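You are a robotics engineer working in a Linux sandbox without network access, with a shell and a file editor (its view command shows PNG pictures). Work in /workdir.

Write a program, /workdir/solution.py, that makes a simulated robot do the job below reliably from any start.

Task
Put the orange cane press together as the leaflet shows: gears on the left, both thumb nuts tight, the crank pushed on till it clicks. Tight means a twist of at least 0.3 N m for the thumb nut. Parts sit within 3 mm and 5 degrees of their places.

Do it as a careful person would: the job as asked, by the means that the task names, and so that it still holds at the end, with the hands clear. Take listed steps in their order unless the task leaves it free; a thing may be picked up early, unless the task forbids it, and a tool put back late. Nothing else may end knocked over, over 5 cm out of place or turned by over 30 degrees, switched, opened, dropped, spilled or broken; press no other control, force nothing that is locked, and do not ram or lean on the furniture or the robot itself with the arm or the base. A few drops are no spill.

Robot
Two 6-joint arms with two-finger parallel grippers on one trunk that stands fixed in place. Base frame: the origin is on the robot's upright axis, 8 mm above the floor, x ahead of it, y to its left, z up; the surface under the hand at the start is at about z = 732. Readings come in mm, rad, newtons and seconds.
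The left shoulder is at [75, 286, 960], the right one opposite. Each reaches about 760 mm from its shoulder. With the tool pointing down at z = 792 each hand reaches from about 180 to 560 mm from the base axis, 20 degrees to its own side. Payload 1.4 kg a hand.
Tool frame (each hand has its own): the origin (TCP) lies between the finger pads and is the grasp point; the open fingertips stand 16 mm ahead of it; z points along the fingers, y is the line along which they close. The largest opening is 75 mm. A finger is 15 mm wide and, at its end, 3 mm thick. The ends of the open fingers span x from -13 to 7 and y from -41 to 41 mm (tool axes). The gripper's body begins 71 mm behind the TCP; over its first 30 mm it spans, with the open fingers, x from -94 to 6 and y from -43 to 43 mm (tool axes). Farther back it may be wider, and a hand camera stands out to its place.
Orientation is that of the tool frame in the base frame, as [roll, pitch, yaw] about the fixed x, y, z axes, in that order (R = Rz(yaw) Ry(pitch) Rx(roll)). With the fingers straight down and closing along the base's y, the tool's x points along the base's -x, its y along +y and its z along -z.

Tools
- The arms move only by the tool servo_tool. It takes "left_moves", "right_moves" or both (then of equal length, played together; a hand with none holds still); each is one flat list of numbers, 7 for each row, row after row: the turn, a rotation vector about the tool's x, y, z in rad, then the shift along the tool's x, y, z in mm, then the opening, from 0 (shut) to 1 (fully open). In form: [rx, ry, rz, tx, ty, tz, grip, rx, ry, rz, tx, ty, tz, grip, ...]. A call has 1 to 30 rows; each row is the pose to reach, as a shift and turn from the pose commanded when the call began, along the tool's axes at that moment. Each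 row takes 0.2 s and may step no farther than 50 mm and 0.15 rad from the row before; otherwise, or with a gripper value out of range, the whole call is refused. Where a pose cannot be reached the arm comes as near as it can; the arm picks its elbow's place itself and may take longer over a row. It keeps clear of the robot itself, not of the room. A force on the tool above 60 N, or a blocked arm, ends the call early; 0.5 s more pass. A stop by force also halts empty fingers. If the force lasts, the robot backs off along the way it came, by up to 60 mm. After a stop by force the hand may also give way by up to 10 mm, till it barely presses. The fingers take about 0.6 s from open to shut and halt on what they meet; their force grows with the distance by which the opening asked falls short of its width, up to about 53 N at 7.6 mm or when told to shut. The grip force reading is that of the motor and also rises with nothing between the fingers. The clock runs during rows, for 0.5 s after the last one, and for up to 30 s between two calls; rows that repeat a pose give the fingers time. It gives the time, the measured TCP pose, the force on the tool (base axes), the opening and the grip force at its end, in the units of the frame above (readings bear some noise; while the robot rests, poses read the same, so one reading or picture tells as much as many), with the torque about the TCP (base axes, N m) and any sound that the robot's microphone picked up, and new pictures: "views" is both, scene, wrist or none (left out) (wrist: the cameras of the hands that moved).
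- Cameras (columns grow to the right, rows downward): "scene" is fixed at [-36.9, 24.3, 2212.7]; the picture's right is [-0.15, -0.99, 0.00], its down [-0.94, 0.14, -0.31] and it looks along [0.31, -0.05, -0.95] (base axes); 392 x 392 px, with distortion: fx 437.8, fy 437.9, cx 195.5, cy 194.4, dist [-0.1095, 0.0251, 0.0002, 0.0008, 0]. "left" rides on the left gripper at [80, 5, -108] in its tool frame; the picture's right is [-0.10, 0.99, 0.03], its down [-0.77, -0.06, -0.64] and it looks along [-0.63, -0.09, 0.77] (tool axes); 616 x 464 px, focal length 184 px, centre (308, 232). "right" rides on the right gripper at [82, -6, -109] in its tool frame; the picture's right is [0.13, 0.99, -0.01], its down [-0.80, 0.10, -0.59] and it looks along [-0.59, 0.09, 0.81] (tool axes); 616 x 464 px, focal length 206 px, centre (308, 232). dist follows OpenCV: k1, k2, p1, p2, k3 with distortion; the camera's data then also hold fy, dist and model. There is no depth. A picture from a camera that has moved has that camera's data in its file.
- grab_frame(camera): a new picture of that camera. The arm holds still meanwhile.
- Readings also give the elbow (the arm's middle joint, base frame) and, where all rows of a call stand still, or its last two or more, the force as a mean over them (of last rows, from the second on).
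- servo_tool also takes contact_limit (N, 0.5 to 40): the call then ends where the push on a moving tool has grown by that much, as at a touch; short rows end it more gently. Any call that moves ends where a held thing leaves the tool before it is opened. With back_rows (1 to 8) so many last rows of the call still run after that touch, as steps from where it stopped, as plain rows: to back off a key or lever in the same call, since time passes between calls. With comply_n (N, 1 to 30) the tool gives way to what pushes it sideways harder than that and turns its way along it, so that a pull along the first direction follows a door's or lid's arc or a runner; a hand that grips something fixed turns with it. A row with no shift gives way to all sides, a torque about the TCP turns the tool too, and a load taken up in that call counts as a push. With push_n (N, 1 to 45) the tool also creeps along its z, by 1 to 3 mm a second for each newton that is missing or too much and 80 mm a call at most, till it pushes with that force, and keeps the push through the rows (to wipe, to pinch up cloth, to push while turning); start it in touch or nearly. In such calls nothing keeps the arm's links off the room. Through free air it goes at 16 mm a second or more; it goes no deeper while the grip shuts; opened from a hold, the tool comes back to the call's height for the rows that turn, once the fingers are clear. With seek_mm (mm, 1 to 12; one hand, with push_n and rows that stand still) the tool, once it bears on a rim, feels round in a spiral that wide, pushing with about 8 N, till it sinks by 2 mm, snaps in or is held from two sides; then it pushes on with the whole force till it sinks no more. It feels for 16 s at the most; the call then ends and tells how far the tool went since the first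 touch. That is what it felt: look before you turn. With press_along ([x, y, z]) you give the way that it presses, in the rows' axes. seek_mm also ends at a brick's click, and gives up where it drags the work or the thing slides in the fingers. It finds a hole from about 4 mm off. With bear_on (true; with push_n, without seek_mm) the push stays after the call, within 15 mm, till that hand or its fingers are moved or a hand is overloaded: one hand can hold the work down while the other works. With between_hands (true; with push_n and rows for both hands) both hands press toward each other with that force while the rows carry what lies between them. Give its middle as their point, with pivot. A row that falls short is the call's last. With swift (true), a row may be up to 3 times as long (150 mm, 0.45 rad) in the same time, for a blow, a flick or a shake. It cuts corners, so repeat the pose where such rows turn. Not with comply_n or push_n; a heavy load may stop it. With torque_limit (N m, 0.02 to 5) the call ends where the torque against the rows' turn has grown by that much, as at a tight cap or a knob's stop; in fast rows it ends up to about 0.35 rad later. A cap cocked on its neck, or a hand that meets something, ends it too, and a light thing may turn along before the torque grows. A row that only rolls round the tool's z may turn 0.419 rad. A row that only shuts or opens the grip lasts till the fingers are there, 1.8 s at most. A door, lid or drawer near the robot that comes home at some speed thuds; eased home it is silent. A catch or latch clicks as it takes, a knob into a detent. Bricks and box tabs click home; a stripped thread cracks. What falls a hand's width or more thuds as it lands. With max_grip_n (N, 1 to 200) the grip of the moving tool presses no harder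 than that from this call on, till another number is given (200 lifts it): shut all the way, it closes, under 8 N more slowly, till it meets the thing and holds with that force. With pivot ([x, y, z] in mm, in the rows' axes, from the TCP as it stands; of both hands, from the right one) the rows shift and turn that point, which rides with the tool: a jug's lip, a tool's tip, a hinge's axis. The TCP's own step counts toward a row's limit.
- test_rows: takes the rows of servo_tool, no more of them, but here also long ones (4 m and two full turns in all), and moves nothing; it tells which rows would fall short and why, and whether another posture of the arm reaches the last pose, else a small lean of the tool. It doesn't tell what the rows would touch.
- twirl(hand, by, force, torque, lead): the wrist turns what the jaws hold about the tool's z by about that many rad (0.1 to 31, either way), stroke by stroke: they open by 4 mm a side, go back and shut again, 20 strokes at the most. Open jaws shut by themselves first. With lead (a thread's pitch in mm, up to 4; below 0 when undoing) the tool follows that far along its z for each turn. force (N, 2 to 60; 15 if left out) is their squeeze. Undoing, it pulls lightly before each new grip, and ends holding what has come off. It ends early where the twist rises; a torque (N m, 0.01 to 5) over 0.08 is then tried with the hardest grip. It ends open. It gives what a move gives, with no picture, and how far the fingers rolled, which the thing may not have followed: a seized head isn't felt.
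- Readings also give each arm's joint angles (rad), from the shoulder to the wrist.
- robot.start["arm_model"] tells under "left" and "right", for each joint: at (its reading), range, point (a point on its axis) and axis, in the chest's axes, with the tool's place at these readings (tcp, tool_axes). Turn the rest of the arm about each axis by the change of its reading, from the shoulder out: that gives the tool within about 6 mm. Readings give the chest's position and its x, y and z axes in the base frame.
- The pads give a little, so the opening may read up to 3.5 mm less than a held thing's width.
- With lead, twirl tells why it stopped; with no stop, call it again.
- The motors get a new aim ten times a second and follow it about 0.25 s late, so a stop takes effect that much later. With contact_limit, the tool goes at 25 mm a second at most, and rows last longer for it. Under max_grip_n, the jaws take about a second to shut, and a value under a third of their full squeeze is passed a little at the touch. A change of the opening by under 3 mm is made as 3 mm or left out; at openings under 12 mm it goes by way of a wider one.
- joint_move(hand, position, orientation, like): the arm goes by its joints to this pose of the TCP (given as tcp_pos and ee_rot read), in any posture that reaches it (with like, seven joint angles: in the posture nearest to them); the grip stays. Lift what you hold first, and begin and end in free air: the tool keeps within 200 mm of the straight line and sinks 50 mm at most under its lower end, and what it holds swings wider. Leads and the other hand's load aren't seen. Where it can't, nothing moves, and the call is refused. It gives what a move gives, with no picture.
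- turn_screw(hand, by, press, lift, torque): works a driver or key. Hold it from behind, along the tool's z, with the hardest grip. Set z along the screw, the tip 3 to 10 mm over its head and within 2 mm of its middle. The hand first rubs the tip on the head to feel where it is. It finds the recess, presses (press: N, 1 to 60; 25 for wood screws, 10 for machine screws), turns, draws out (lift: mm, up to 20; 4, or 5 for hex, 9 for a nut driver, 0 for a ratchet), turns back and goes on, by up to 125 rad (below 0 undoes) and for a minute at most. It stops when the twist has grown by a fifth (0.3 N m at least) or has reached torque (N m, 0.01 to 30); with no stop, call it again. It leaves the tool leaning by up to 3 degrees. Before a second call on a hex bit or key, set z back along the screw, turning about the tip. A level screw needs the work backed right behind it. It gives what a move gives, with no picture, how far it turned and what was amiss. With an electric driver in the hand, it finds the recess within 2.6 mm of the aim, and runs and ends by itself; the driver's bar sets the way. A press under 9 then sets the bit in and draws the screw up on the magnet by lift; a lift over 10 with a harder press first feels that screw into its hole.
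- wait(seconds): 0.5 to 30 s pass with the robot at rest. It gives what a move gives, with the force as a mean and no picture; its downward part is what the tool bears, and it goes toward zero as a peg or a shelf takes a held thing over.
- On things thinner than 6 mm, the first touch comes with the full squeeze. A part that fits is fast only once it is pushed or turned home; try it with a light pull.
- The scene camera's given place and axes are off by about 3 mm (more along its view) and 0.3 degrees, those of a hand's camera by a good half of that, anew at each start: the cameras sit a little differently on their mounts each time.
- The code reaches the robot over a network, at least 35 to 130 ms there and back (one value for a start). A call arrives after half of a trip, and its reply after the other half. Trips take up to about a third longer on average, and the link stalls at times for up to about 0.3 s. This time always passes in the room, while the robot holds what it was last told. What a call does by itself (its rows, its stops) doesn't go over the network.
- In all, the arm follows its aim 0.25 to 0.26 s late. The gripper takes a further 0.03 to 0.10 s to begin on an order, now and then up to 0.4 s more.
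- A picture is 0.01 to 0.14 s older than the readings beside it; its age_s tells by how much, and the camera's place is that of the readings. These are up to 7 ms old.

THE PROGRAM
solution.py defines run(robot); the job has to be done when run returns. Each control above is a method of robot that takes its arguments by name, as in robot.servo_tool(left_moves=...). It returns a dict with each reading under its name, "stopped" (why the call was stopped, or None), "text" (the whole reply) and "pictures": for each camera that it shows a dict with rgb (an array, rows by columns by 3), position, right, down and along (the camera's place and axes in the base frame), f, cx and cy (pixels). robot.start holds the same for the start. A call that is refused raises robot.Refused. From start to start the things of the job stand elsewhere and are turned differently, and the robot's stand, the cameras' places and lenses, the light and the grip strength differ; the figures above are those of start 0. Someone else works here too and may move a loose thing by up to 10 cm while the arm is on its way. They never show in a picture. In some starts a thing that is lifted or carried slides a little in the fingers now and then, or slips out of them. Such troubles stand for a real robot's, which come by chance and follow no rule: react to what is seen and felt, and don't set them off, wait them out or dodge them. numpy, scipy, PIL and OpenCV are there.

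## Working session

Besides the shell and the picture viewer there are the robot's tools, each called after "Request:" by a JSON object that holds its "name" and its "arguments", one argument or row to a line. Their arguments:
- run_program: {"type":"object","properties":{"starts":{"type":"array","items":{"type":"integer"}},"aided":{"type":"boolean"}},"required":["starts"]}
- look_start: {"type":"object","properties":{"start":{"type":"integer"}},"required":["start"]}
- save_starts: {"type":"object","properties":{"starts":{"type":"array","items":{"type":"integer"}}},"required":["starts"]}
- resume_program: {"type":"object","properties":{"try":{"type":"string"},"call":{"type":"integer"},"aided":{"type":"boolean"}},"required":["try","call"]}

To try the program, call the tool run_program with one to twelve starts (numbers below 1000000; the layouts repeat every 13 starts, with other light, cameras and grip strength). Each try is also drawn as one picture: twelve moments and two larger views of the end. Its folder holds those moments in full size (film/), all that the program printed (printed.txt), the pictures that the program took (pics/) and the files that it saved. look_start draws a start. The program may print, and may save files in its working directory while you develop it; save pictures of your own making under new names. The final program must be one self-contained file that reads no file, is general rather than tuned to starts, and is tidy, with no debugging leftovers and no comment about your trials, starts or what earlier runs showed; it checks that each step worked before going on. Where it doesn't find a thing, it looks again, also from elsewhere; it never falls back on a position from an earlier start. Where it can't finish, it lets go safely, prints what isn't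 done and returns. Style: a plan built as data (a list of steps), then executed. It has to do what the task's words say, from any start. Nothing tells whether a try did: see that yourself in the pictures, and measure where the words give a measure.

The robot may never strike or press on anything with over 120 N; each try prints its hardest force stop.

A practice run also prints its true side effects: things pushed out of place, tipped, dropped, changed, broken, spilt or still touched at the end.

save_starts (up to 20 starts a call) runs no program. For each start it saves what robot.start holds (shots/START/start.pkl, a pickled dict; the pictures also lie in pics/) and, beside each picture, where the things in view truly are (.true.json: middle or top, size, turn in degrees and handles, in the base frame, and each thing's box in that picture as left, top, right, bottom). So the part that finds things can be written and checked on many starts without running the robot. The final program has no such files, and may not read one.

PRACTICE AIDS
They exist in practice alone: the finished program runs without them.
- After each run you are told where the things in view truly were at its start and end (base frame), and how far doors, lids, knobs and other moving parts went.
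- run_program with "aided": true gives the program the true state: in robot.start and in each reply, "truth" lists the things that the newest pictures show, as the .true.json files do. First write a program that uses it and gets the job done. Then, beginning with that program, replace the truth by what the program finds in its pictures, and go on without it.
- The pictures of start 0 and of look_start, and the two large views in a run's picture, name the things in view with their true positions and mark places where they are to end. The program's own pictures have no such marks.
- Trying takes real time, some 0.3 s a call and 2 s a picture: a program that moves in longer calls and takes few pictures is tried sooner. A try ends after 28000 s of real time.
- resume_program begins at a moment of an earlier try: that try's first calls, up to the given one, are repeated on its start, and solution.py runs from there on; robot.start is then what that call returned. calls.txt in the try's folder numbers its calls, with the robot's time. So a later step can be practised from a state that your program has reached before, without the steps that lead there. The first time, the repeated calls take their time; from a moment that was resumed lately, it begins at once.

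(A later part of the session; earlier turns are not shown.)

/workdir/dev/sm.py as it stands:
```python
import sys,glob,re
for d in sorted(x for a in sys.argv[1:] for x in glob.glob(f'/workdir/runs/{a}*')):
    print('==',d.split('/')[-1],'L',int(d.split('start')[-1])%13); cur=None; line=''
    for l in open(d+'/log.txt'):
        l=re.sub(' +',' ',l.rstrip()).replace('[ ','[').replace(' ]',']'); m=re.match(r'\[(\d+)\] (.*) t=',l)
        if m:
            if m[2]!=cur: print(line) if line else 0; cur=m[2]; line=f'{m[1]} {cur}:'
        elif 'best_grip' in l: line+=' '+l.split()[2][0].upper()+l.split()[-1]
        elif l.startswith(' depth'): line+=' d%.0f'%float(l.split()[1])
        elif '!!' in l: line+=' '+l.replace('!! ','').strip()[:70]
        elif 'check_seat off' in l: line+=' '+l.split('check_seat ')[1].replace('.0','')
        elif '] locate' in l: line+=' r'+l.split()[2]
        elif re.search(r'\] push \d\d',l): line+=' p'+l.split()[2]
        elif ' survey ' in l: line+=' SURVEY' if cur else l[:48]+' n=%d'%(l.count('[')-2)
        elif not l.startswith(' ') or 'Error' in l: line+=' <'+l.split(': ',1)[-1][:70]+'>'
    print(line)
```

```bash
cd /workdir && python3 dev/sm.py 038 | head -150
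```

```text
== 038_start144 L 1
 [6-27] survey scale 0.959 [474. -141. 744.] thu n=13
27 juice pan: R45 d13 r0.57 r0.57 r0.56 off [0.3 -1.8 0.6 0.3 -0.2 -0.] truth [476, -138, 772] 93 0
85 left brass bearing: R20 d10 r0.65 off [0.2 0.6 0.6 0.1 -0.4 -0.2] truth [471, -80, 804] 94 0
109 right brass bearing: R35 d9 r0.63 off [0.5 0.1 -3.1 2. 1.9 -1.] truth [478, -192, 804] 93 0
140 green gear roller: R31 d9 r0.63 off [1.2 -0.3 -1.3 -0.1 1. -0.1] truth [475, -129, 814] -176 90
166 left white bearing: R15 d7 r0.66 off [-0.7 0.7 1.7 0.5 0.3 0.1] truth [471, -81, 837] 94 0
192 right white bearing: R10 d8 r0.64 off [0.5 -0.7 1.5 -0.1 -0.2 -0.6] truth [478, -192, 837] -86 0
221 blue gear roller: R13 d5 d10 r0.66 off [1.4 1. -0.6 -0.7 -2.2 -0.3] truth [476, -141, 859] -176 90
251 left black bearing: L40 d4 d11 r0.77 off [0. -0.2 0.6 -1.1 -0.2 0.] truth [471, -80, 875] 94 0
287 right black bearing: L15 R15 d11 r0.77 off [-0. 0. 0. -0.7 0.2 0.1] truth [478, -191, 875] -86 0
331 top plate: R5 d10 r0.74 off [-0.2 -1. -0.6 0.1 0. -0.4] truth [474, -137, 907] 94 0
361 left thumb nut: L30 d-0 d0 d-0 d0 d9
512 right thumb nut: R30 <the fingers did not get to the thumb nut> R35 d1 d10
694 crank: R22 d4 d5 d5 d6 d13 p12 p15 p18 p21 p24 [746] heard: snap p27 p10 <END 758 1496.4 131.890586032>
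== 038_start145 L 2
 [7-28] survey scale 1.029 [494. -153. 727.] thu n=13
28 juice pan: R0 d13 r0.56 off [-0.5 0.4 -0.8 0. 1.2 1.6] truth [498, -151, 757] -95 0
77 left brass bearing: R15 d6 r0.62 off [-0.1 -1.2 0.1 -4.8 0.2 0.8] truth [502, -91, 791] 85 0
104 right brass bearing: R40 d6 [122] stopped in row 12 (right hand): the force on the tool changed by [127] stopped in row 5 (right hand): the force on the tool changed by  <the brass bearing did not go in> d8 r0.59 off [-0.4 1.4 0.7 3.7 -0.1 1.3] truth [489, -210, 791] -96 0
160 green gear roller: R20 d4 d13 r0.57 off [-0.6 1.8 -0.5 0.5 -2.1 0.5] truth [496, -143, 802] -6 90
189 left white bearing: L45 d3 d4 d3 d3 d2 d3 d1 d2 d3 d4 d5 d8 r0.50 off [-0.7 0.9 3.1 -0.5 -0. 0.2] truth [502, -91, 826] -96 0
294 right white bearing: L20 R25 d6 [331] stopped in row 23 (right hand): the force on the tool changed by r0.68 off [0.1 -0.2 1.5 -0.1 -0.2 -0.1] truth [490, -211, 826] -96 0
346 blue gear roller: R13 d5 d11 r0.65 off [0.9 -1.5 1. -0.8 -1. -0.1] truth [496, -160, 850] -6 90
371 left black bearing: R15 d4 d10 r0.80 off [-0.2 0. 1. 0.5 -0.3 -0.3] truth [502, -92, 867] 84 0
400 right black bearing: L15 R20 d7 r0.72 off [0.3 -0.3 0.3 -0.1 -0.2 -0.1] truth [490, -211, 867] 84 0
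441 top plate: R50 d10 r0.79 off [-0.3 0.1 -0.3 -0. 0.1 0.] truth [496, -150, 901] 84 0
482 left thumb nut: R30 d-0 d12
623 right thumb nut: R30 d0 d1 d5 d12
776 crank: L8 R22 d3 d4 d3 d4 d3 d4 d3 d4 d3 d4 d3 d4 d4 d4 d4 d4 d4 d5 d4 d4 d3 d4 d4 d5 d4 d4 d4 d4 d3 d4 d4 d5 d3 d4 d3 d4 d3 d4 d3 d4 d3 d4 d3 d4 d4 d4 d4 d5 <the crank did not find its way in> d4 d5 d3 d4 d3 d4 d4 d4 d3 d4 d3 d4 d4 d4 d4 d4 d3 d4 d3 d4 d4 d4 d3 d4 d3 d4 d3 d4 d3 d4 d4 d5 d3 d4 d3 d4 d4 d4 d3 d4 d5 d6 d4 d4 d4 d4 d12 p12 p15 p18 p21 p24 [1381] heard: snap p27 p10 <END 1392 2235.2 198.18016177>
== 038_start147 L 4
 [6-27] survey scale 0.930 [350. 58. 744.] thumb n=13
27 juice pan: L0 d10 [44] stopped in row 11 (left hand): the force on the tool changed by a r0.73 r0.68 r0.65 off [-0.8 -1.6 -0.9 -0.4 -0.2 -1.6] truth [353, 57, 762] 87 0
83 left brass bearing: L15 L0 d9 r0.65 off [0.3 -0.1 -0.1 -1. 0.3 0.1] truth [355, 113, 793] -91 0
126 right brass bearing: L20 d9 r0.46 off [0.3 3.8 -0.3 3. 0.1 -1.1] truth [353, 4, 793] -90 0
151 green gear roller: L21 d8 r0.51 off [0.8 -1. -1.3 -1.3 -1.5 -0.2] truth [355, 65, 803] -1 90
178 left white bearing: L15 L5 d10 r0.61 off [-0.1 0.5 2. -0.7 -0.5 0.4] truth [355, 114, 826] -91 0
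218 right white bearing: L15 d9 r0.61 off [0.7 -0.1 1.9 -0.8 0. 0.8] truth [353, 4, 826] 90 0
244 blue gear roller: R20 d5 d9 r0.51 r0.47 r0.44 r0.45 <the blue gear roller did not sit right> d8 r0.59 off [-2.3 1.5 -3.5 2.3 1.1 0.4] truth [353, 53, 847] -2 90
319 left black bearing: L0 d10 r0.66 off [-1.1 0.5 1.2 -0.2 1.5 0.6] truth [355, 114, 863] -91 0
347 right black bearing: L15 d8 r0.68 off [-0.1 -0.1 1.2 -1.1 0.6 -0.2] truth [352, 5, 863] -91 0
373 top plate: L20 d10 r0.58 off [-0.1 1.2 -0.2 0.2 -0.1 0.2] truth [354, 59, 894] -91 0
399 left thumb nut: L25 <there is no clear way for the arm> L25 <there is no clear way for the arm> L25 <there is no clear way for the arm> <Traceback (most recent call last):> <raise RuntimeError('stuck')> <stuck>
== 038_start149 L 6
 [6-27] survey scale 1.026 [510. -35. 742.] thum n=13
27 juice pan: R0 d9 d17 r0.55 off [-0.3 -0.4 -0.6 -0.7 1.7 -0.] truth [514, -36, 774] 133 0
72 left brass bearing: R20 d6 r0.57 off [0.2 0.7 0.6 0.6 0.2 -0.1] truth [472, 7, 807] 132 0
101 right brass bearing: R50 d9 r0.64 off [-0.4 0.8 0.4 1.9 -0.2 0.6] truth [552, -81, 807] -47 0
132 green gear roller: R33 <the fingers did not get to the green gear roller> R21 <the green gear roller is not where it was> R21 d7 r0.63 off [-1.7 2. 0.2 -0.9 -1.1 -1.2] truth [505, -31, 818] -138 90
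169 left white bearing: L20 <the white bearing is not seen in the fingers> L20 R25 d6 r0.49 off [0.4 1.7 2.1 0.9 0.2 -0.2] truth [472, 7, 843] -48 0
230 right white bearing: L10 R30 d4 d14 r0.69 off [-0.4 -0.2 1.3 -0.3 0.2 -0.2] truth [553, -82, 843] 132 0
272 blue gear roller: R40 <the blue gear roller is not where it was> R30 R20 d6 r0.66 off [0.3 0.1 0.8 -0.6 -2. -0.5] truth [517, -42, 866] 43 90
317 left black bearing: R25 d3 d15 r0.62 off [-0.4 -0.8 1.9 -0. 0.3 -0.4] truth [471, 7, 884] 132 0
346 right black bearing: R35 d6 d13 r0.78 off [0.2 -0.5 -0.3 -0.8 0. -0.2] truth [552, -81, 884] -48 0
372 top plate: L35 [381] stopped in row 5 (left hand): the held thing left the tool; the  <the left arm stopped short: stopped in row 5 (left hand): the held thi> SURVEY L35 [417] stopped in row 8 (left hand): the held thing left the tool; the  <the left arm stopped short: stopped in row 8 (left hand): the held thi> SURVEY L10 [453] stopped in row 27 (left hand): the held thing left the tool; the <the left arm stopped short: stopped in row 27 (left hand): the held th> SURVEY L35 d9 r0.49 off [-1. -0.2 0.1 -0.9 0.7 0.2] truth [513, -38, 918] 133 0
525 left thumb nut: L20 d6
685 right thumb nut: L45 d1 d1 d0 d0 d1 d12 r0.87 <the nut did not go down tight>
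946 crank: R22 d4 d4 d5 d5 d10 d13 p12 p15 p18 p21 [1019] heard: snap p24 p10 <END 1030 1925.3 158.53354172800002>
== 038_start150 L 7
 [8-29] survey scale 0.927 [397. -170. 735.] thu n=13
29 juice pan: L15 d16 r0.65 off [-0.6 1.3 -0.8 0.2 0.8 1.6] truth [401, -165, 757] -93 0
82 left brass bearing: L40 d9 r0.66 off [-0.2 0.3 0.3 -0.8 -0.1 -0.] truth [406, -113, 787] 86 0
109 right brass bearing: R20 d8 r0.63 off [0. 0.6 -1.3 -0.3 -0.4 0.1] truth [398, -221, 787] 86 0
137 green gear roller: R13 L20 d12 r0.62 off [1.6 0.5 -1.7 0.4 -0.1 -0.6] truth [404, -159, 797] -4 90
191 left white bearing: R5 R5 d2 d7 r0.60 off [0.6 -0.8 1.5 -0.1 0.1 -0.] truth [406, -114, 819] -94 0
233 right white bearing: L5 R15 <the fingers did not get to the white bearing> R35 d8 r0.62 off [0.2 -0.6 1.8 -0.4 -0.1 -0.2] truth [398, -221, 819] -94 0
283 blue gear roller: R13 d7 r0.64 off [0.5 1.1 0.1 -0.3 -1.6 -0.2] truth [402, -172, 841] 176 90
312 left black bearing: L30 d5 d10 r0.78 off [-0.4 0.3 1. -0.2 -0.1 0.1] truth [406, -113, 857] 86 0
338 right black bearing: R45 d9 r0.80 off [0.2 -0.5 0.3 -0.4 0.1 -0.2] truth [398, -221, 857] -94 0
364 top plate: R1 d11 r0.72 off [-0.4 0.2 0.6 -0. 0.1 -0.2] truth [402, -166, 887] 86 0
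393 left thumb nut: R0 d9
512 right thumb nut: R0 d10
641 crank: R15 d4 d5 d4 d5 d6 d6 d5 d6 d5 d6 d5 d6 d4 d4 d5 d5 d3 d4 d3 d4 d4 d5 d3 d4 d4 d6 d4 d5 d4 d4 d16 p12 p15 p18 p21 [788] heard: snap p24 p10 <END 799 1515.5 140.946518733>
== 038_start151 L 8
 [6-27] survey scale 0.980 [419. -3. 729.] thumb n=13
27 juice pan: L0 d10 r0.74 off [-0.6 -1.1 0.5 -1.7 0.6 0.4] truth [420, -12, 757] 90 0
65 left brass bearing: L5 d10 r0.65 off [0.2 -0.2 -0.2 1.3 -0.2 1.] truth [420, 47, 789] -90 0
94 right brass bearing: L20 d7 r0.69 off [0. -0. 0.5 1.2 -0.5 -0.2] truth [419, -66, 789] -91 0
119 green gear roller: R21 d8 r0.58 off [0.3 0.4 0.7 0.1 0.9 0.2] truth [420, -2, 799] -1 90
148 left white bearing: L15 L5 d6 d13 r0.65 off [0.1 0.3 1.5 -0.4 0.1 0.1] truth [421, 47, 822] -90 0
199 right white bearing: L25 d5 d10 r0.71 off [-0.2 0.1 0.6 -0.3 -0.1 -0.1] truth [419, -66, 822] -91 0
225 blue gear roller: R20 d7 r0.61 off [-0.2 0.7 2.4 0.1 -1.6 -0.2] truth [421, -16, 845] -1 90
254 left black bearing: R5 L5 d5 d11 r0.81 off [0.7 -0.1 0.9 -0.6 -0.6 0.3] truth [421, 47, 861] 90 0
301 right black bearing: L25 d6 r0.89 off [-0.3 0.2 0.9 -0.6 -0.2 -0.] truth [419, -66, 861] -91 0
328 top plate: L30 d0 d15 r0.66 off [0. -1.2 0.1 0.3 0.3 -0.2] truth [421, -11, 894] -91 0
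354 left thumb nut: L10 d9
484 right thumb nut: L20 d10
627 crank: R1 d4 d5 d4 d5 d6 d7 d4 d5 d5 d6 d5 d6 d4 d4 d13 p12 p15 p18 [736] heard: snap p21 p10 <END 747 1486.8 142.187774168>
== 038_start152 L 9
 [7-28] survey scale 0.970 [505. -74. 733.] thum n=13
28 juice pan: L15 d12 r0.63 off [0.6 -0.1 -0. -0.4 0.7 -1.2] truth [517, -73, 754] -87 0
79 left brass bearing: L30 d3 d12 r0.68 off [0.5 -1.3 -1.7 -2.5 0.7 0.2] truth [512, -16, 786] 94 0
106 right brass bearing: R20 d6 r0.56 off [-0.9 -1.5 -0.6 -4.9 1.7 0.4] truth [520, -130, 786] 94 0
135 green gear roller: R40 <the green gear roller is not seen in the fingers> R20 d10 r0.56 off [1.2 -0.8 3.1 -1.5 0.7 -0.7] truth [517, -67, 797] 4 90
175 left white bearing: L35 d3 d13 r0.61 off [0.3 0.2 1.3 -0. -0.1 0.3] truth [512, -16, 820] -86 0
209 right white bearing: L5 R20 d8 [248] stopped in row 20 (right hand): the force on the tool changed by r0.65 off [0.1 -0.3 2.4 -0.3 -0.1 -0.7] truth [520, -130, 820] 94 0
261 blue gear roller: R21 d6 r0.58 off [-0.6 1.8 0.3 -1.4 -2.3 -1.2] truth [515, -78, 842] -176 90
293 left black bearing: L30 d4 d12 r0.59 off [-0.2 1.4 1.5 1.6 -0. 1.1] truth [512, -16, 859] -85 0
325 right black bearing: L10 R20 d7 r0.78 off [0.3 -1.4 -0.5 -0.3 -0.5 0.1] truth [519, -131, 859] -86 0
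368 top plate: L45 d7 r0.70 off [-1. 0. 0.3 -0.1 -0.2 -0.] truth [515, -72, 891] 94 0
411 left thumb nut: L15 d8
626 right thumb nut: L45 d-0 d0 d6
825 crank: R22 d3 d4 d3 d4 d4 d5 d4 d5 d3 d4 d4 d5 d3 d4 d4 d5 d3 d4 d4 d5 d3 d4 d4 d5 d3 d4 d3 d4 d3 d4 d4 d4 d4 d4 d4 d5 d3 d4 d3 d4 d3 d4 d3 d4 d3 d4 d4 d5 <the crank did not find its way in> d4 d5 d3 d4 d3 d4 d4 d5 d4 d4 d4 d4 d4 d4 d4 d5 d4 d4 d3 d4 d3 d4 d3 d4 d4 d5 d3 d4 d3 d4 d3 d4 d4 d5 d3 d4 d4 d5 d3 d4 d3 d4 d3 d4 d3 d4 d3 d4 <the crank did not find its way in> d3 d4 d3 d4 d3 d4 d3 d4 d5 d6 d4 d5 d4 d5 d4 d6 d3 d4 d4 d5 d4 d4 d3 d4 d5 d6 d3 d4 d3 d4 d14 p12 p15 p18 [1647] heard: snap p21 p10 <END 1658 2713.2 217.88532203399998>
== 038_start153 L 10
 [6-27] survey scale 0.943 [507. -141. 748.] thu n=13
27 juice pan: R5 d9 d21 r0.64 off [0. 0.7 -0. 2.1 0.9 1.1] truth [502, -140, 772] -82 0
74 left brass bearing: R20 d9 r0.63 off [-0.1 0.7 0. 0.2 -0.1 -0.] truth [494, -85, 803] -83 0
103 right brass bearing: R20 d9 r0.60 off [-0.3 1.2 0.3 3.2 0.5 1.] truth [507, -195, 803] -83 0
127 green gear roller: R22 d4 d10 r0.67 off [1.1 -0.1 1.3 0.1 0.7 0.2] truth [501, -134, 813] 6 90
156 left white bearing: R20 d4 d16 r0.69 off [0.6 -0.2 1.4 -0.3 -0.2 0.3] truth [495, -85, 836] -83 0
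182 right white bearing: L15 R15 d6 r0.66 off [0.3 0.1 1.5 -0.5 -0.3 0.3] truth [507, -195, 836] 97 0
228 blue gear roller: R18 d4 d12 r0.64 off [0.6 -0.1 1. -0.6 -0.5 -0.5] truth [502, -147, 857] -174 90
259 left black bearing: L5 R15 d15 r0.69 off [0.2 0.3 1.1 0.3 -0.3 -0.5] truth [494, -85, 874] 96 0
301 right black bearing: L5 R20 d8 r0.75 off [0.4 0.5 -0.2 0.5 -0.2 -0.6] truth [507, -195, 874] -84 0
343 top plate: R25 d-1 d14 r0.73 off [1. -0.9 0.4 0.2 -0.1 -0.3] truth [501, -140, 905] 96 0
367 left thumb nut: R35 d8
530 right thumb nut: R25 d10
730 crank: L30 [740] stopped in row 6 (left hand): the held thing left the tool; the  <the left arm stopped short: stopped in row 6 (left hand): the held thi> SURVEY L30 R15 <the fingers did not get to the crank> R37 d5 d5 d3 d4 d14 p12 p15 p18 p21 p24 [858] heard: snap p27 p10 <END 869 1661.8 133.60926557>
```

```bash
cd /workdir && wc -l src/*.py && cat src/p9*.py
```

```text
   173 src/p1_geometry.py
   208 src/p2_shapes.py
   221 src/p3_vision.py
    98 src/p4_things.py
   209 src/p5_filter.py
   253 src/p6_world.py
   181 src/p7_hand.py
   339 src/p8_planner.py
   503 src/p9_work.py
  2185 total
# ------------------------------------------------------------------------------------- the work

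SURVEY = ((-15, 340, 1020, 5), (5, 430, 1060, 28), (35, 420, 1060, 25), (55, 350, 1020, 5))
MOST_MOVES, MOST_REFITS = 24, 3
TIGHT, EMPTY = 0.5, 0.9
GROPING = np.array([0.6 * math.sqrt(k) * turn("z", 2.4 * k)[:2, 0] for k in range(24)])


class Worker:
    """Looks, moves and fetches things. `out` lists the hands that are not parked, in the order in which they came."""

    def __init__(self, robot):
        self.robot, self.belief = robot, Filter()
        self.hands = [Hand(robot, side, self.belief) for side in SIDES]
        self.world = World(self.belief, self.hands, robot.start["pictures"]["scene"])
        self.hands[0].partner, self.hands[1].partner = self.hands[::-1]
        self.out, self.surveys = [], 0

    def scene(self):
        return self.world.scene_view(self.robot.grab_frame(camera="scene")["pictures"]["scene"])

    def begin(self):
        """Lifts both arms and swings them aside."""
        for hand in self.hands:
            hand.rest_here()
            lifted, parked = hand.q - (0, 0.35, 0, 0, 0, 0), stance(hand.side, *PARKED)
            hand.glide([lifted, np.r_[parked[0], lifted[1:]], parked], opening=FULL_OPENING)
            hand.rest_here()

    def look_around(self):
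        """Views of the whole table from all cameras, each time from slightly other places."""
        self.park()
        views, change = [self.scene()], (0, 10, -10)[self.surveys % 3] * np.array([1, 0, -1, 0])
        self.surveys += 1
        for hand in self.hands:
            for place in SURVEY + change:
                hand.glide([stance(hand.side, *place)], opening=FULL_OPENING)
                views.insert(1, self.world.hand_view(hand, hand.picture()))
            hand.glide([stance(hand.side, *place) for place in (SURVEY[2], SURVEY[1], PARKED)])
        return views

    def survey(self, extra=()):
        """Finds the frame, and the parts that are not known yet or no longer where they were."""
        world, views = self.world, self.look_around()

        def rating(thing):
            return max(world.observe(view, thing) for view in views) if thing else UNSEEN

        untouched = world.frame is None
        if untouched:
            world.frame = world.discover(views[:1] if self.surveys == 1 else views, FRAME, (np.abs(AREA_X - 480) < 230) & (np.abs(AREA_Y) < 350))
            if rating(world.frame) < LIKELY:
                world.things, world.frame = [], None
                raise Setback("the frame is not seen")
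            world.find_table_top(views)
        else:
            for thing in [thing for thing in [world.frame] + world.loose_things() if rating(thing) < LIKELY and thing.kind.grips]:
                world.forget(thing)
        wanted = ON_THE_TABLE + extra
        for kind in wanted:
            if len(world.find(kind)) < wanted.count(kind):
                thing = world.discover(views, kind, world.table_top * world.trust, kind.rests + kind.falls * (not untouched))
                if thing and rating(thing) < (SURE if kind in extra else UNSEEN):
                    world.forget(thing)
                elif thing:
                    thing.has_fallen = not untouched
            if kind is BLUE and untouched:
                world.find_rest(views)

    def travel(self, hand, q, opening=None):
        route = [hand.q, *Room(self.world, hand, beside=[hand.partner.q]).route(q, max(hand.width, opening or 0))]
        hand.drag = (hand.drag + USUAL_DRAG) / 2
        hand.glide(route[1:], opening=opening)
        hand.weigh(route[-2])

    def go(self, hand, tool, opening=None, alone=True):
        """Takes a hand to a pose by a clear way; if it is to be alone, the other one makes room first."""
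        if alone:
            self.park(but=hand)
        self.out += [hand] * (hand not in self.out)
        self.travel(hand, hand.joints(tool), opening)

    def park(self, but=None):
        while self.out not in ([], [but]):
            self.travel(self.out[-1], stance(self.out[-1].side, *PARKED))
            self.out.pop()

    def look(self, hand, subject=None):
        """Takes a picture with a hand's camera and learns from the things near it, but for the subject."""
        world = self.world
        view = world.hand_view(hand, hand.picture())
        hand.forget_views()
        world.observe(view, world.frame, 0.42)
        for thing in world.loose_things():
            if thing is not subject and norm(origin(thing.pose() - view.pose())) < 330:
                self.belief.loosen(thing.place, world.lying(thing.place.value, 0.7, 0.02))
                world.observe(view, thing, 0.5)
        return view

    def watch(self, hand, thing, beside=None):
        """Takes a hand to where its camera sees a thing well, alone or beside the other one at these postures."""
        hand.tried.append(best_view(self.world, hand, thing, beside))
        self.go(hand, hand.tried[-1], FULL_OPENING, not beside)

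    def look_at_load(self, thing):
        """Sees how a thing sits in the fingers, as it may have slid."""
        views = [self.look(hand, thing) for hand in self.out[::-1]]
        if not self.world.track(views, thing, twist_spread((0.4, 0.1, 0.4), (0.004, 0.012, 0.004), inv(thing.place.value))):
            raise Setback(f"the {thing.kind.name} is not seen in the fingers")

    def make_sure(self, hand, thing, tool):
        """Looks whether a thing is still at its place. Gives a tool pose at the thing, set right by that look."""
        world, grip = self.world, inv(thing.pose()) @ tool
        if world.confirm(self.look(hand, thing), thing) < LIKELY:
            world.trust[around(thing.pose(), 30)] *= 0.6
            world.forget(thing)
            raise Setback(f"the {thing.kind.name} is gone")
        if np.abs(difference(thing.pose() @ grip, tool) / tolerance(15, 15, 15, 14)).max() > 1:
            raise Setback(f"the {thing.kind.name} is not where it was")
        return thing.pose() @ grip

    def draw_nearer(self, thing):
        """Drags a thing that cannot be gripped where it lies."""
        hand, tool, way = best_pull(self.world, thing)
        hand.tried.append(tool)
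        self.go(hand, raised(tool, 40 * Z), 0)
        tool = self.make_sure(hand, thing, tool)
        hand.feel(between(hand.pose(), tool, 4))
        hand.rub(np.vstack([[tool] * 3, between(tool, raised(tool, way), 5)]), 5)
        hand.slide(raised(tool, way + 50 * Z))
        place = raised(thing.place.value, way)
        self.belief.reset(thing.place, place, self.world.lying(place, 10, 0.2))
        self.world.confirm(self.look(hand, thing), thing)

    def seize(self, hand, thing, tool, way, grip, width):
        """Comes down a way to a tool pose at a thing and shuts the fingers on it."""
        opening = opening_for(width)
        hand.glide(hand.line(hand.pose(), raised(tool, 40 * unit(way)), raised(tool, 5 * Z)), 12, opening)
        hand.settle(raised(tool, 4 * Z), tolerance(1.5, 1.5, 4, 2), tries=4)
        hand.settle(tool, tolerance(2, 2, 1.3, 2.5), tries=4)
        arrived = np.abs(difference(hand.pose(), tool) / tolerance(6, 6, 4, 7)).max() < 1
        if arrived:
            hand.grip(0)
        if not max(EMPTY, width - 3.5) < hand.width < width + 1.5:
            hand.grip(opening)
            hand.slide(raised(tool, way))
            raise Setback(f"the fingers {'missed' if arrived else 'did not get to'} the {thing.kind.name}")
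        place = twist(untwist(inv(hand.pose()) @ tool) * (1, 0, 1, 0, 1, 0)) @ inv(grip)
        self.world.hand_over(thing, hand, place, twist_spread((2.5, 0.7, 2.5), (0.015, 0.02, 0.015), inv(place)))
        hand.bear(thing.kind.weight, apply(place, [thing.kind.balance])[0])

    def pick(self, thing, planner):
        """Takes a thing from the table."""
        choice = planner.best_grip(thing, self.out[:1])
        if choice is None:
            return self.draw_nearer(thing)
        hand, same, grip, width = choice
        thing.place.value = thing.place.value @ same
        tool = thing.pose() @ grip
        hand.tried.append(tool)
        self.go(hand, raised(tool, way_out(tool)), FULL_OPENING)
        self.seize(hand, thing, self.make_sure(hand, thing, tool), way_out(tool), grip, width)
        thing.home, thing.grip = thing.pose(), inv(thing.place.value)
        hand.slide(raised(hand.pose(), way_out(tool)))

    def lay(self, hand, thing, spot, pose):
        """Lowers the held thing to a pose below it, by touch, and lets it drop onto the spot."""
        world = self.world
        hand.feel(between(hand.pose(), pose @ inv(thing.place.value), 2))
        place = shift(*origin(thing.pose() - pose)[:2]) @ inv(world.table.pose()) @ spot
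        hand.release(20)
        world.hand_over(thing, world.table, place, world.lying(place, 3, 0.08))
        hand.slide(raised(hand.pose(), way_out(hand.pose())))

    def set_down(self, hand, thing, spot, tool):
        pose, corners = tool @ thing.place.value, self.world.scale * thing.kind.shape.corners
        pose = shift(z=apply(spot, corners)[:, 2].min() - apply(pose, corners)[:, 2].min()) @ pose
        self.go(hand, raised(pose, 45 * Z) @ inv(thing.place.value))
        self.look_at_load(thing)
        hand.feel(between(hand.pose(), raised(pose, 10 * Z) @ inv(thing.place.value), 4))
        if hand.settle(raised(pose, 7 * Z), tolerance(4, 4, 4, 1.5), thing.place.value, tries=3) > 2.5:
            self.world.trust[around(spot, 30)] *= 0.9
            hand.slide(raised(hand.pose(), 30 * Z))
            raise Setback("something lies in the way")
        self.lay(hand, thing, spot, pose)

    def put_back(self, thing):
        """Lays the held thing where it was taken from."""
        thing.place.value = inv(thing.grip)
        self.go(thing.carrier, raised(thing.home, way_out(thing.home @ thing.grip)) @ thing.grip)
        self.lay(thing.carrier, thing, thing.home, thing.home)

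    def enter(self, hand, thing, step, release):
        """Brings the held thing into the mouth of its seat; if it meets the rim, tries a little aside.

        Gives its poses on the way in, by the way that is left.
        """
        world, mouth = self.world, step.entry

        def on_way(left, aside=0.0):
            way = max(left - step.drops[release], 0) * step.direction + aside
            return world.frame.pose() @ world.sized(raised(step.releases[release], way))

        tools = np.array([on_way(left) for left in (0, step.entry, step.entry + step.hover)]) @ inv(thing.place.value)
        hand.tried.append(tools[0])
        self.go(hand, tools[-1])
        with contextlib.suppress(Setback):
            margins = np.array([15 * Z, 20 * SIDES[hand.side] * Y, -50 * tools[0, :3, 2]])
            self.watch(hand.partner, thing, list(hand.joints(raised(tools[:, None], margins).reshape(-1, 4, 4))))
        self.look_at_load(thing)
        for aside in step.play * GROPING[:step.tries] @ [X, np.cross(X, step.direction)]:
            hand.drag = (hand.drag + USUAL_DRAG) / 2
            hand.slide(*(on_way(mouth + spare, aside) @ inv(thing.place.value) for spare in (12, 9)))
            axes = world.frame.pose()[:3, :3]
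            turns, tangent = hand.arc(axes @ step.direction, thing.place.value)
            axes += np.outer(tangent - axes @ step.direction, step.direction)
            for _ in range(3):
                self.look_at_load(thing)
                before = thing.pose()
                miss = hand.settle(raised(on_way(mouth, aside), 7 * tangent), step.aim, thing.place.value, axes)
                if miss < 1 and norm(origin(thing.pose() - before)) < 6:
                    break
            for beyond in (0, 6):
                hand.swing(turns * (step.entry - step.probe - beyond - self.way_left(thing, step)))
                depth = step.entry - self.way_left(thing, step)
                if depth > 0.7 * step.probe:
                    return on_way
            mouth = step.entry - np.clip(depth - 3, -2.5, 2.5)
        hand.slide(on_way(step.entry + step.hover) @ inv(thing.place.value))
        raise Setback(f"the {thing.kind.name} did not find its way in")

    def way_left(self, thing, step):
        """How far a thing is from its seat along the way in, going by its foremost corner."""
        world, corners = self.world, thing.kind.shape.corners
        now = apply(world.sized(inv(world.frame.pose()) @ thing.pose(), -1), corners)
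        return (now @ step.direction).min() - (apply(step.seat, corners) @ step.direction).min()

    def let_go(self, hand, thing, pose):
        hand.release(12)

    def shove_home(self, hand, thing, pose):
        """Lets the pan go on its near stop; the fingertip outside it shoves it off, so that it drops between the stops."""
        frame = self.world.frame.pose()
        hand.settle(pose, tolerance(1.2, 0.5, 1.2, (0.6, 2, 0.5)), thing.place.value, frame)
        start = hand.pose()
        hand.release(12)
        tips = np.sort(apply(inv(frame) @ start, box(3, hand.width / 2, [2 * PAD]))[:, 0])
        goal = raised(start, frame[:3, :3] @ (-0.5 - PAN_EDGE * self.world.scale - tips[1], 0, 3))
        for short in (9, 3, 0):
            hand.settle(raised(goal, -short * frame[:3, 0]), tolerance(0.6 + short / 4, 0.8, 2, 1.5), axes=frame, tries=4)
        hand.glide(hand.line(goal, raised(goal, 3 * Z - 6 * frame[:3, 0])), 12, hand.width + 12)

    def leave(self, hand, thing, step, way):
        self.world.hand_over(thing, self.world.frame, self.world.sized(step.seat), twist_spread(1.5, 0.03))
        hand.slide(raised(hand.pose(), way))

    def lower_in(self, hand, thing, step, release):
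        """Lowers the held thing into its seat and lets it go. It is lined up anew at each stop and where it snags."""
        drop, grip = step.drops[release], inv(thing.place.value)
        way, left_at = (step.entry + step.hover - drop) * Z, inv(step.seat) @ shift(step.shove, 0, -drop) @ step.releases[release]
        thing.last_hold = hand, self.world.sized(left_at) @ grip, way, grip, hand.width
        on_way, stops, snags = self.enter(hand, thing, step, release), [*step.stops, drop], 0
        while snags < 3:
            hand.feel(between(hand.pose(), on_way(stops[0]) @ inv(thing.place.value), 3))
            left = self.way_left(thing, step) + 2
            if left > stops[0] + 8:
                snags, stops[-1] = snags + 1, step.drops.max()
            else:
                left = stops.pop(0)
                if not stops:
                    step.let_go(self, hand, thing, on_way(drop))
                    return self.leave(hand, thing, step, way)
            with contextlib.suppress(Setback):
                self.look_at_load(thing)
            hand.settle(on_way(left), tolerance(0.8, 0.7, 2.5, 1.0), thing.place.value, self.world.frame.pose(), 5)
        hand.slide(on_way(step.entry + step.hover) @ inv(thing.place.value))
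        raise Setback(f"the {thing.kind.name} did not go in")

    def push_on(self, hand, thing, step, release):
        """Slides the held crank onto its shaft, pushes ever harder till it clicks, and tries it with a light pull."""
        on_way, clicks = self.enter(hand, thing, step, release), hand.clicks
        inwards, hub = -self.world.frame.pose()[:3, :3] @ step.direction, thing.place.value
        for force, (x, z) in zip(range(3, 60, 3), np.vstack([0 * GROPING[:6], 6 * GROPING])):
            if hand.clicks == clicks and (force < 10 or self.way_left(thing, step) < 6):
                hand.push(force * inwards, hub @ shift(x, 0, z))
        for force in (10, 4, 0, -3, -4):
            hand.push(force * inwards, hub)
        if hand.clicks == clicks or self.way_left(thing, step) > 11:
            hand.feel(between(hand.pose(), on_way(step.entry + step.hover) @ inv(hub), 4))
            if self.way_left(thing, step) > step.entry:
                raise Setback(f"the {thing.kind.name} did not click")
        for force in (1.5, 0):
            hand.push(force * inwards, hub)
        thing.fitted = True
        hand.release(12)
        self.leave(hand, thing, step, -50 * hand.pose()[:3, 2])

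    def take_out(self, thing):
        """Takes a thing out of the frame as it was put in. Tells whether the fingers can get at it."""
        hand, approach, way, grip, width = thing.last_hold
        tool = thing.pose() @ approach
        if np.isinf(Room(self.world, hand, thing).crowding(tool, way, width + 6)):
            return False
        self.go(hand, raised(tool, way), opening_for(width))
        self.look(hand)
        self.seize(hand, thing, thing.pose() @ approach, way, grip, width)
        hand.slide(raised(tool, way))
        return True

    def inspect(self, thing, step):
        """Looks for a thing on the way to its seat, from ever more sides if in doubt. Tells whether it is seen to sit amiss."""
        world, seat, views = self.world, self.world.sized(step.seat), []
        places = raised(seat, np.arange(0, step.entry, 7)[:, None] * step.direction)
        for hand in 2 * sorted(self.hands, key=lambda hand: hand not in self.out[:1]):
            with contextlib.suppress(Setback):
                self.watch(hand, thing)
                views.append(self.look(hand, thing))
            seen = world.locate(views, thing, places, lambda _: twist_spread((1.5, 1.5, 2.5), 0.04)) >= LIKELY
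            if seen and np.abs(difference(thing.place.value, seat) / step.within).max() < 1:
                return False
        if not seen:
            self.survey((thing.kind,))
            if len(world.find(thing.kind)) > ON_THE_TABLE.count(thing.kind):
                world.forget(thing)
                raise Setback(f"the {thing.kind.name} has fallen out")
        return seen

    def check_seat(self, thing, step):
        """Makes sure that a thing has come to its seat. If not, it is taken out again."""
        if self.inspect(thing, step) and thing.refits < MOST_REFITS:
            thing.refits += 1
            if self.take_out(thing):
                raise Setback(f"the {thing.kind.name} did not sit right")
        self.world.hand_over(thing, self.world.frame, self.world.sized(step.seat), twist_spread(0.5, 0.01))
        thing.fitted = True

    def screw_down(self, nut, step):
        """Turns a nut down its stud, stroke by stroke, till it sits on the plate and has twice not yielded to the twist."""
        world, seat = self.world, self.world.sized(step.seat)
        hand, stroke = best_stroke(world, world.frame.pose() @ seat, nut)
        world.hand_over(nut, world.frame, raised(seat, THREAD_LENGTH * Z), twist_spread((0.4, 0.4, 4), (0.01, 0.01, 0.2)))
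        hand.tried.append(nut.pose() @ stroke[0])
        self.go(hand, raised(hand.tried[-1], way_out(hand.tried[-1], 35)), opening_for(NUT_WIDTH))
        stops = misses = 0
        for _ in range(round(4 * math.pi * THREAD_LENGTH / THREAD_PITCH / STROKE_STEP / (len(stroke) - 1))):
            self.belief.loosen(nut.place, twist_spread((0, 0, 1), (0, 0, 0.1)))
            misses += world.observe(self.look(hand, nut), nut) < LIKELY
            height = max(0, (nut.place.value - seat)[2, 3])
            if stops > 1 or misses > 3:
                break
            tools = world.frame.pose() @ raised(seat, height * Z) @ stroke
            hand.slide(tools[0])
            if hand.settle(tools[0], tolerance(2, 2, 1.5, 3), tries=3) > 3:
                break
            hand.grip(0)
            gripped = abs(hand.width - NUT_WIDTH * world.scale) < 4
            stopped = gripped and not hand.rub(tools[1:], 5 * (height > 6), torque_limit=TIGHT)
            hand.grip(opening_for(NUT_WIDTH))
            path = hand.joints(tools)
            gone = norm(path - hand.q).argmin()
            stops, misses = stops + 1 if stopped and gone * STROKE_STEP < 35 * DEG else 0, misses + 2 * (not gripped)
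            hand.glide(path[gone::-1], 50)
        hand.slide(raised(hand.pose(), way_out(hand.pose(), 35)))
        nut.fitted = stops > 1 and height < 3
        if not nut.fitted:
            self.inspect(nut, step)
            raise Setback("the nut did not go down tight")

    def advance(self, step, planner):
        """Does the next thing that the step needs. Tells whether the step is done."""
        world = self.world
        parts = [thing for thing in world.find(step.kind) if not thing.fitted]
        if not parts:
            raise Setback(f"no {step.kind.name} is seen")
        thing = min(parts, key=lambda part: (part.carrier is world.table, norm(origin(part.pose() - world.frame.pose()))))
        if thing.carrier is world.table:
            self.pick(thing, planner)
        elif thing.carrier is world.frame:
            step.finish(self, thing, step)
        else:
            try:
                self.look_at_load(thing)
                release, spot = planner.best_place(thing)
            except Setback:
                self.put_back(thing)
                raise
            if spot is None:
                step.fit(self, thing.carrier, thing, step, release)
            else:
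                self.set_down(thing.carrier, thing, *spot)
        return thing.fitted

    def held_things(self):
        return [thing for thing in self.world.things if thing.carrier in self.hands]

    def take_stock(self, step):
        """Looks for what has slipped from the fingers, and for parts if none of the step's kind is left to fit."""
        world, seat = self.world, self.world.sized(step.seat)
        for thing in self.held_things():
            if thing.carrier.width <= EMPTY:
                thing.carrier.release(12)
                if thing.last_hold and norm(origin(world.frame.pose() @ seat - thing.pose())[:2]) < 30:
                    world.hand_over(thing, world.frame, seat, twist_spread(1.5, 0.03))
                    self.inspect(thing, step)
                else:
                    world.forget(thing)
                    self.survey()
        if all(thing.fitted for thing in world.find(step.kind)):
            self.survey()

    def carry_out(self, step):
        planner = None
        for hand in self.hands:
            hand.tried.clear()
        for _ in range(MOST_MOVES):
            try:
                self.take_stock(step)
                planner = planner or Planner(self.world, step)
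                if self.advance(step, planner):
                    return True
            except (Setback, self.robot.Refused) as setback:
                print(f"{step.title}: {setback}")
        for thing in self.held_things():
            with contextlib.suppress(Setback, self.robot.Refused):
                self.put_back(thing)
        return False


# ------------------------------------------------------------------------------------- the plan

@dataclass(eq=False)
class Step:
    """One part to fit. It comes to its `seat` in the frame against `direction`, and meets its guides `entry` before.

    It is lined up there within `aim`, held in one of the `attitudes`, and let go one of the `drops` short of the seat.
    """
    title: str
    kind: Kind
    seat: np.ndarray
    attitudes: np.ndarray
    entry: float
    aim: np.ndarray
    play: float
    hover: float = 38
    drops: tuple = (0,)
    direction: tuple = (0, 0, 1)
    stops: tuple = ()
    shove: float = 0
    within: tuple = tuple(tolerance(4, 4, 5, 7))
    probe: float = 8
    tries: int = 8
    fit: callable = Worker.lower_in
    let_go: callable = Worker.let_go
    finish: callable = Worker.check_seat

    def __post_init__(self):
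        self.direction = np.array(self.direction, float)
        which, self.drops = grid(np.arange(len(self.attitudes)), self.drops)
        self.releases = raised(self.seat @ self.attitudes[which], self.drops[:, None] * self.direction)


EITHER_WAY = turn("z", np.array([0, math.pi]))
FAR_EDGE_UP = np.vstack([shift(-PAN_EDGE - 6) @ turn("y", -tilt * DEG) @ shift(PAN_EDGE) @ EITHER_WAY for tilt in (25, 30, 35, 40)])


def bearing_steps(kind, height, drops):
    return [Step(f"{side} {kind.name}", kind, shift(0, -SIDES[side] * CHEEK_Y, height), EITHER_WAY, POST_TOP - height,
                 tolerance(0.9, 0.45, 3.5, (1.8, 1.8, 1.0)), 1.0, drops=drops) for side in SIDES]


def roller_step(kind, height):
    return Step(kind.name, kind, shift(z=height), turn("y", ANY_TURN), POST_TOP + 22 - height, tolerance(2.5, 1.5, 5, 1.5), 2.0, 30, (1, 5), stops=(30,))


def nut_step(side):
    seat = shift(SIDES[side] * STUD_X, -SIDES[side] * CHEEK_Y, POST_TOP + PLATE_THICKNESS)
    return Step(f"{side} thumb nut", NUT, seat, turn("z", ANY_TURN), STUD_TOP - seat[2, 3], tolerance(0.4, 0.4, 3.5, (1.5, 1.5, 8)), 0.8, 25,
                (THREAD_LENGTH,), finish=Worker.screw_down)


PLAN = [
    Step("juice pan", PAN, shift(z=BASE_TOP), FAR_EDGE_UP, POST_TOP - BASE_TOP - 9, tolerance(3.0, 1.2, 5, 1.5), 2.0, 25,
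         (7,), stops=(60, 16), shove=16, within=tolerance(3.5, 2.0, 1.6, 4), probe=14, let_go=Worker.shove_home),
    *bearing_steps(BRASS, SLOT_FOOT, (24, 32, 40, 48, 56, 64)),
    roller_step(GREEN, GREEN_AXIS),
    *bearing_steps(WHITE, GREEN_AXIS, (0, 8, 16, 24)),
    roller_step(BLUE, BLUE_AXIS),
    *bearing_steps(BLACK, BLUE_AXIS, (8, 14)),
    Step("top plate", PLATE, shift(z=POST_TOP), EITHER_WAY, STUD_TOP - POST_TOP, tolerance(0.55, 0.55, 3, (1.3, 1.3, 0.4)), 1.2, 25),
    *map(nut_step, SIDES),
    Step("crank", CRANK, shift(0, 18 - BLUE_END, BLUE_AXIS), turn("y", np.arange(-90, 91, 15) * DEG), 18,
         tolerance(0.4, 3.5, 0.4, (1.2, 5, 1.2)), 1.0, 25, direction=(0, -1, 0), probe=15, tries=24, fit=Worker.push_on),
]


def run(robot):
    worker = Worker(robot)
    with contextlib.suppress(Setback, robot.Refused):
        worker.begin()
    undone = list(itertools.dropwhile(worker.carry_out, PLAN))
    with contextlib.suppress(Setback, robot.Refused):
        worker.park()
    print("Not done: " + ", ".join(step.title for step in undone) if undone else "The press is put together.")
```

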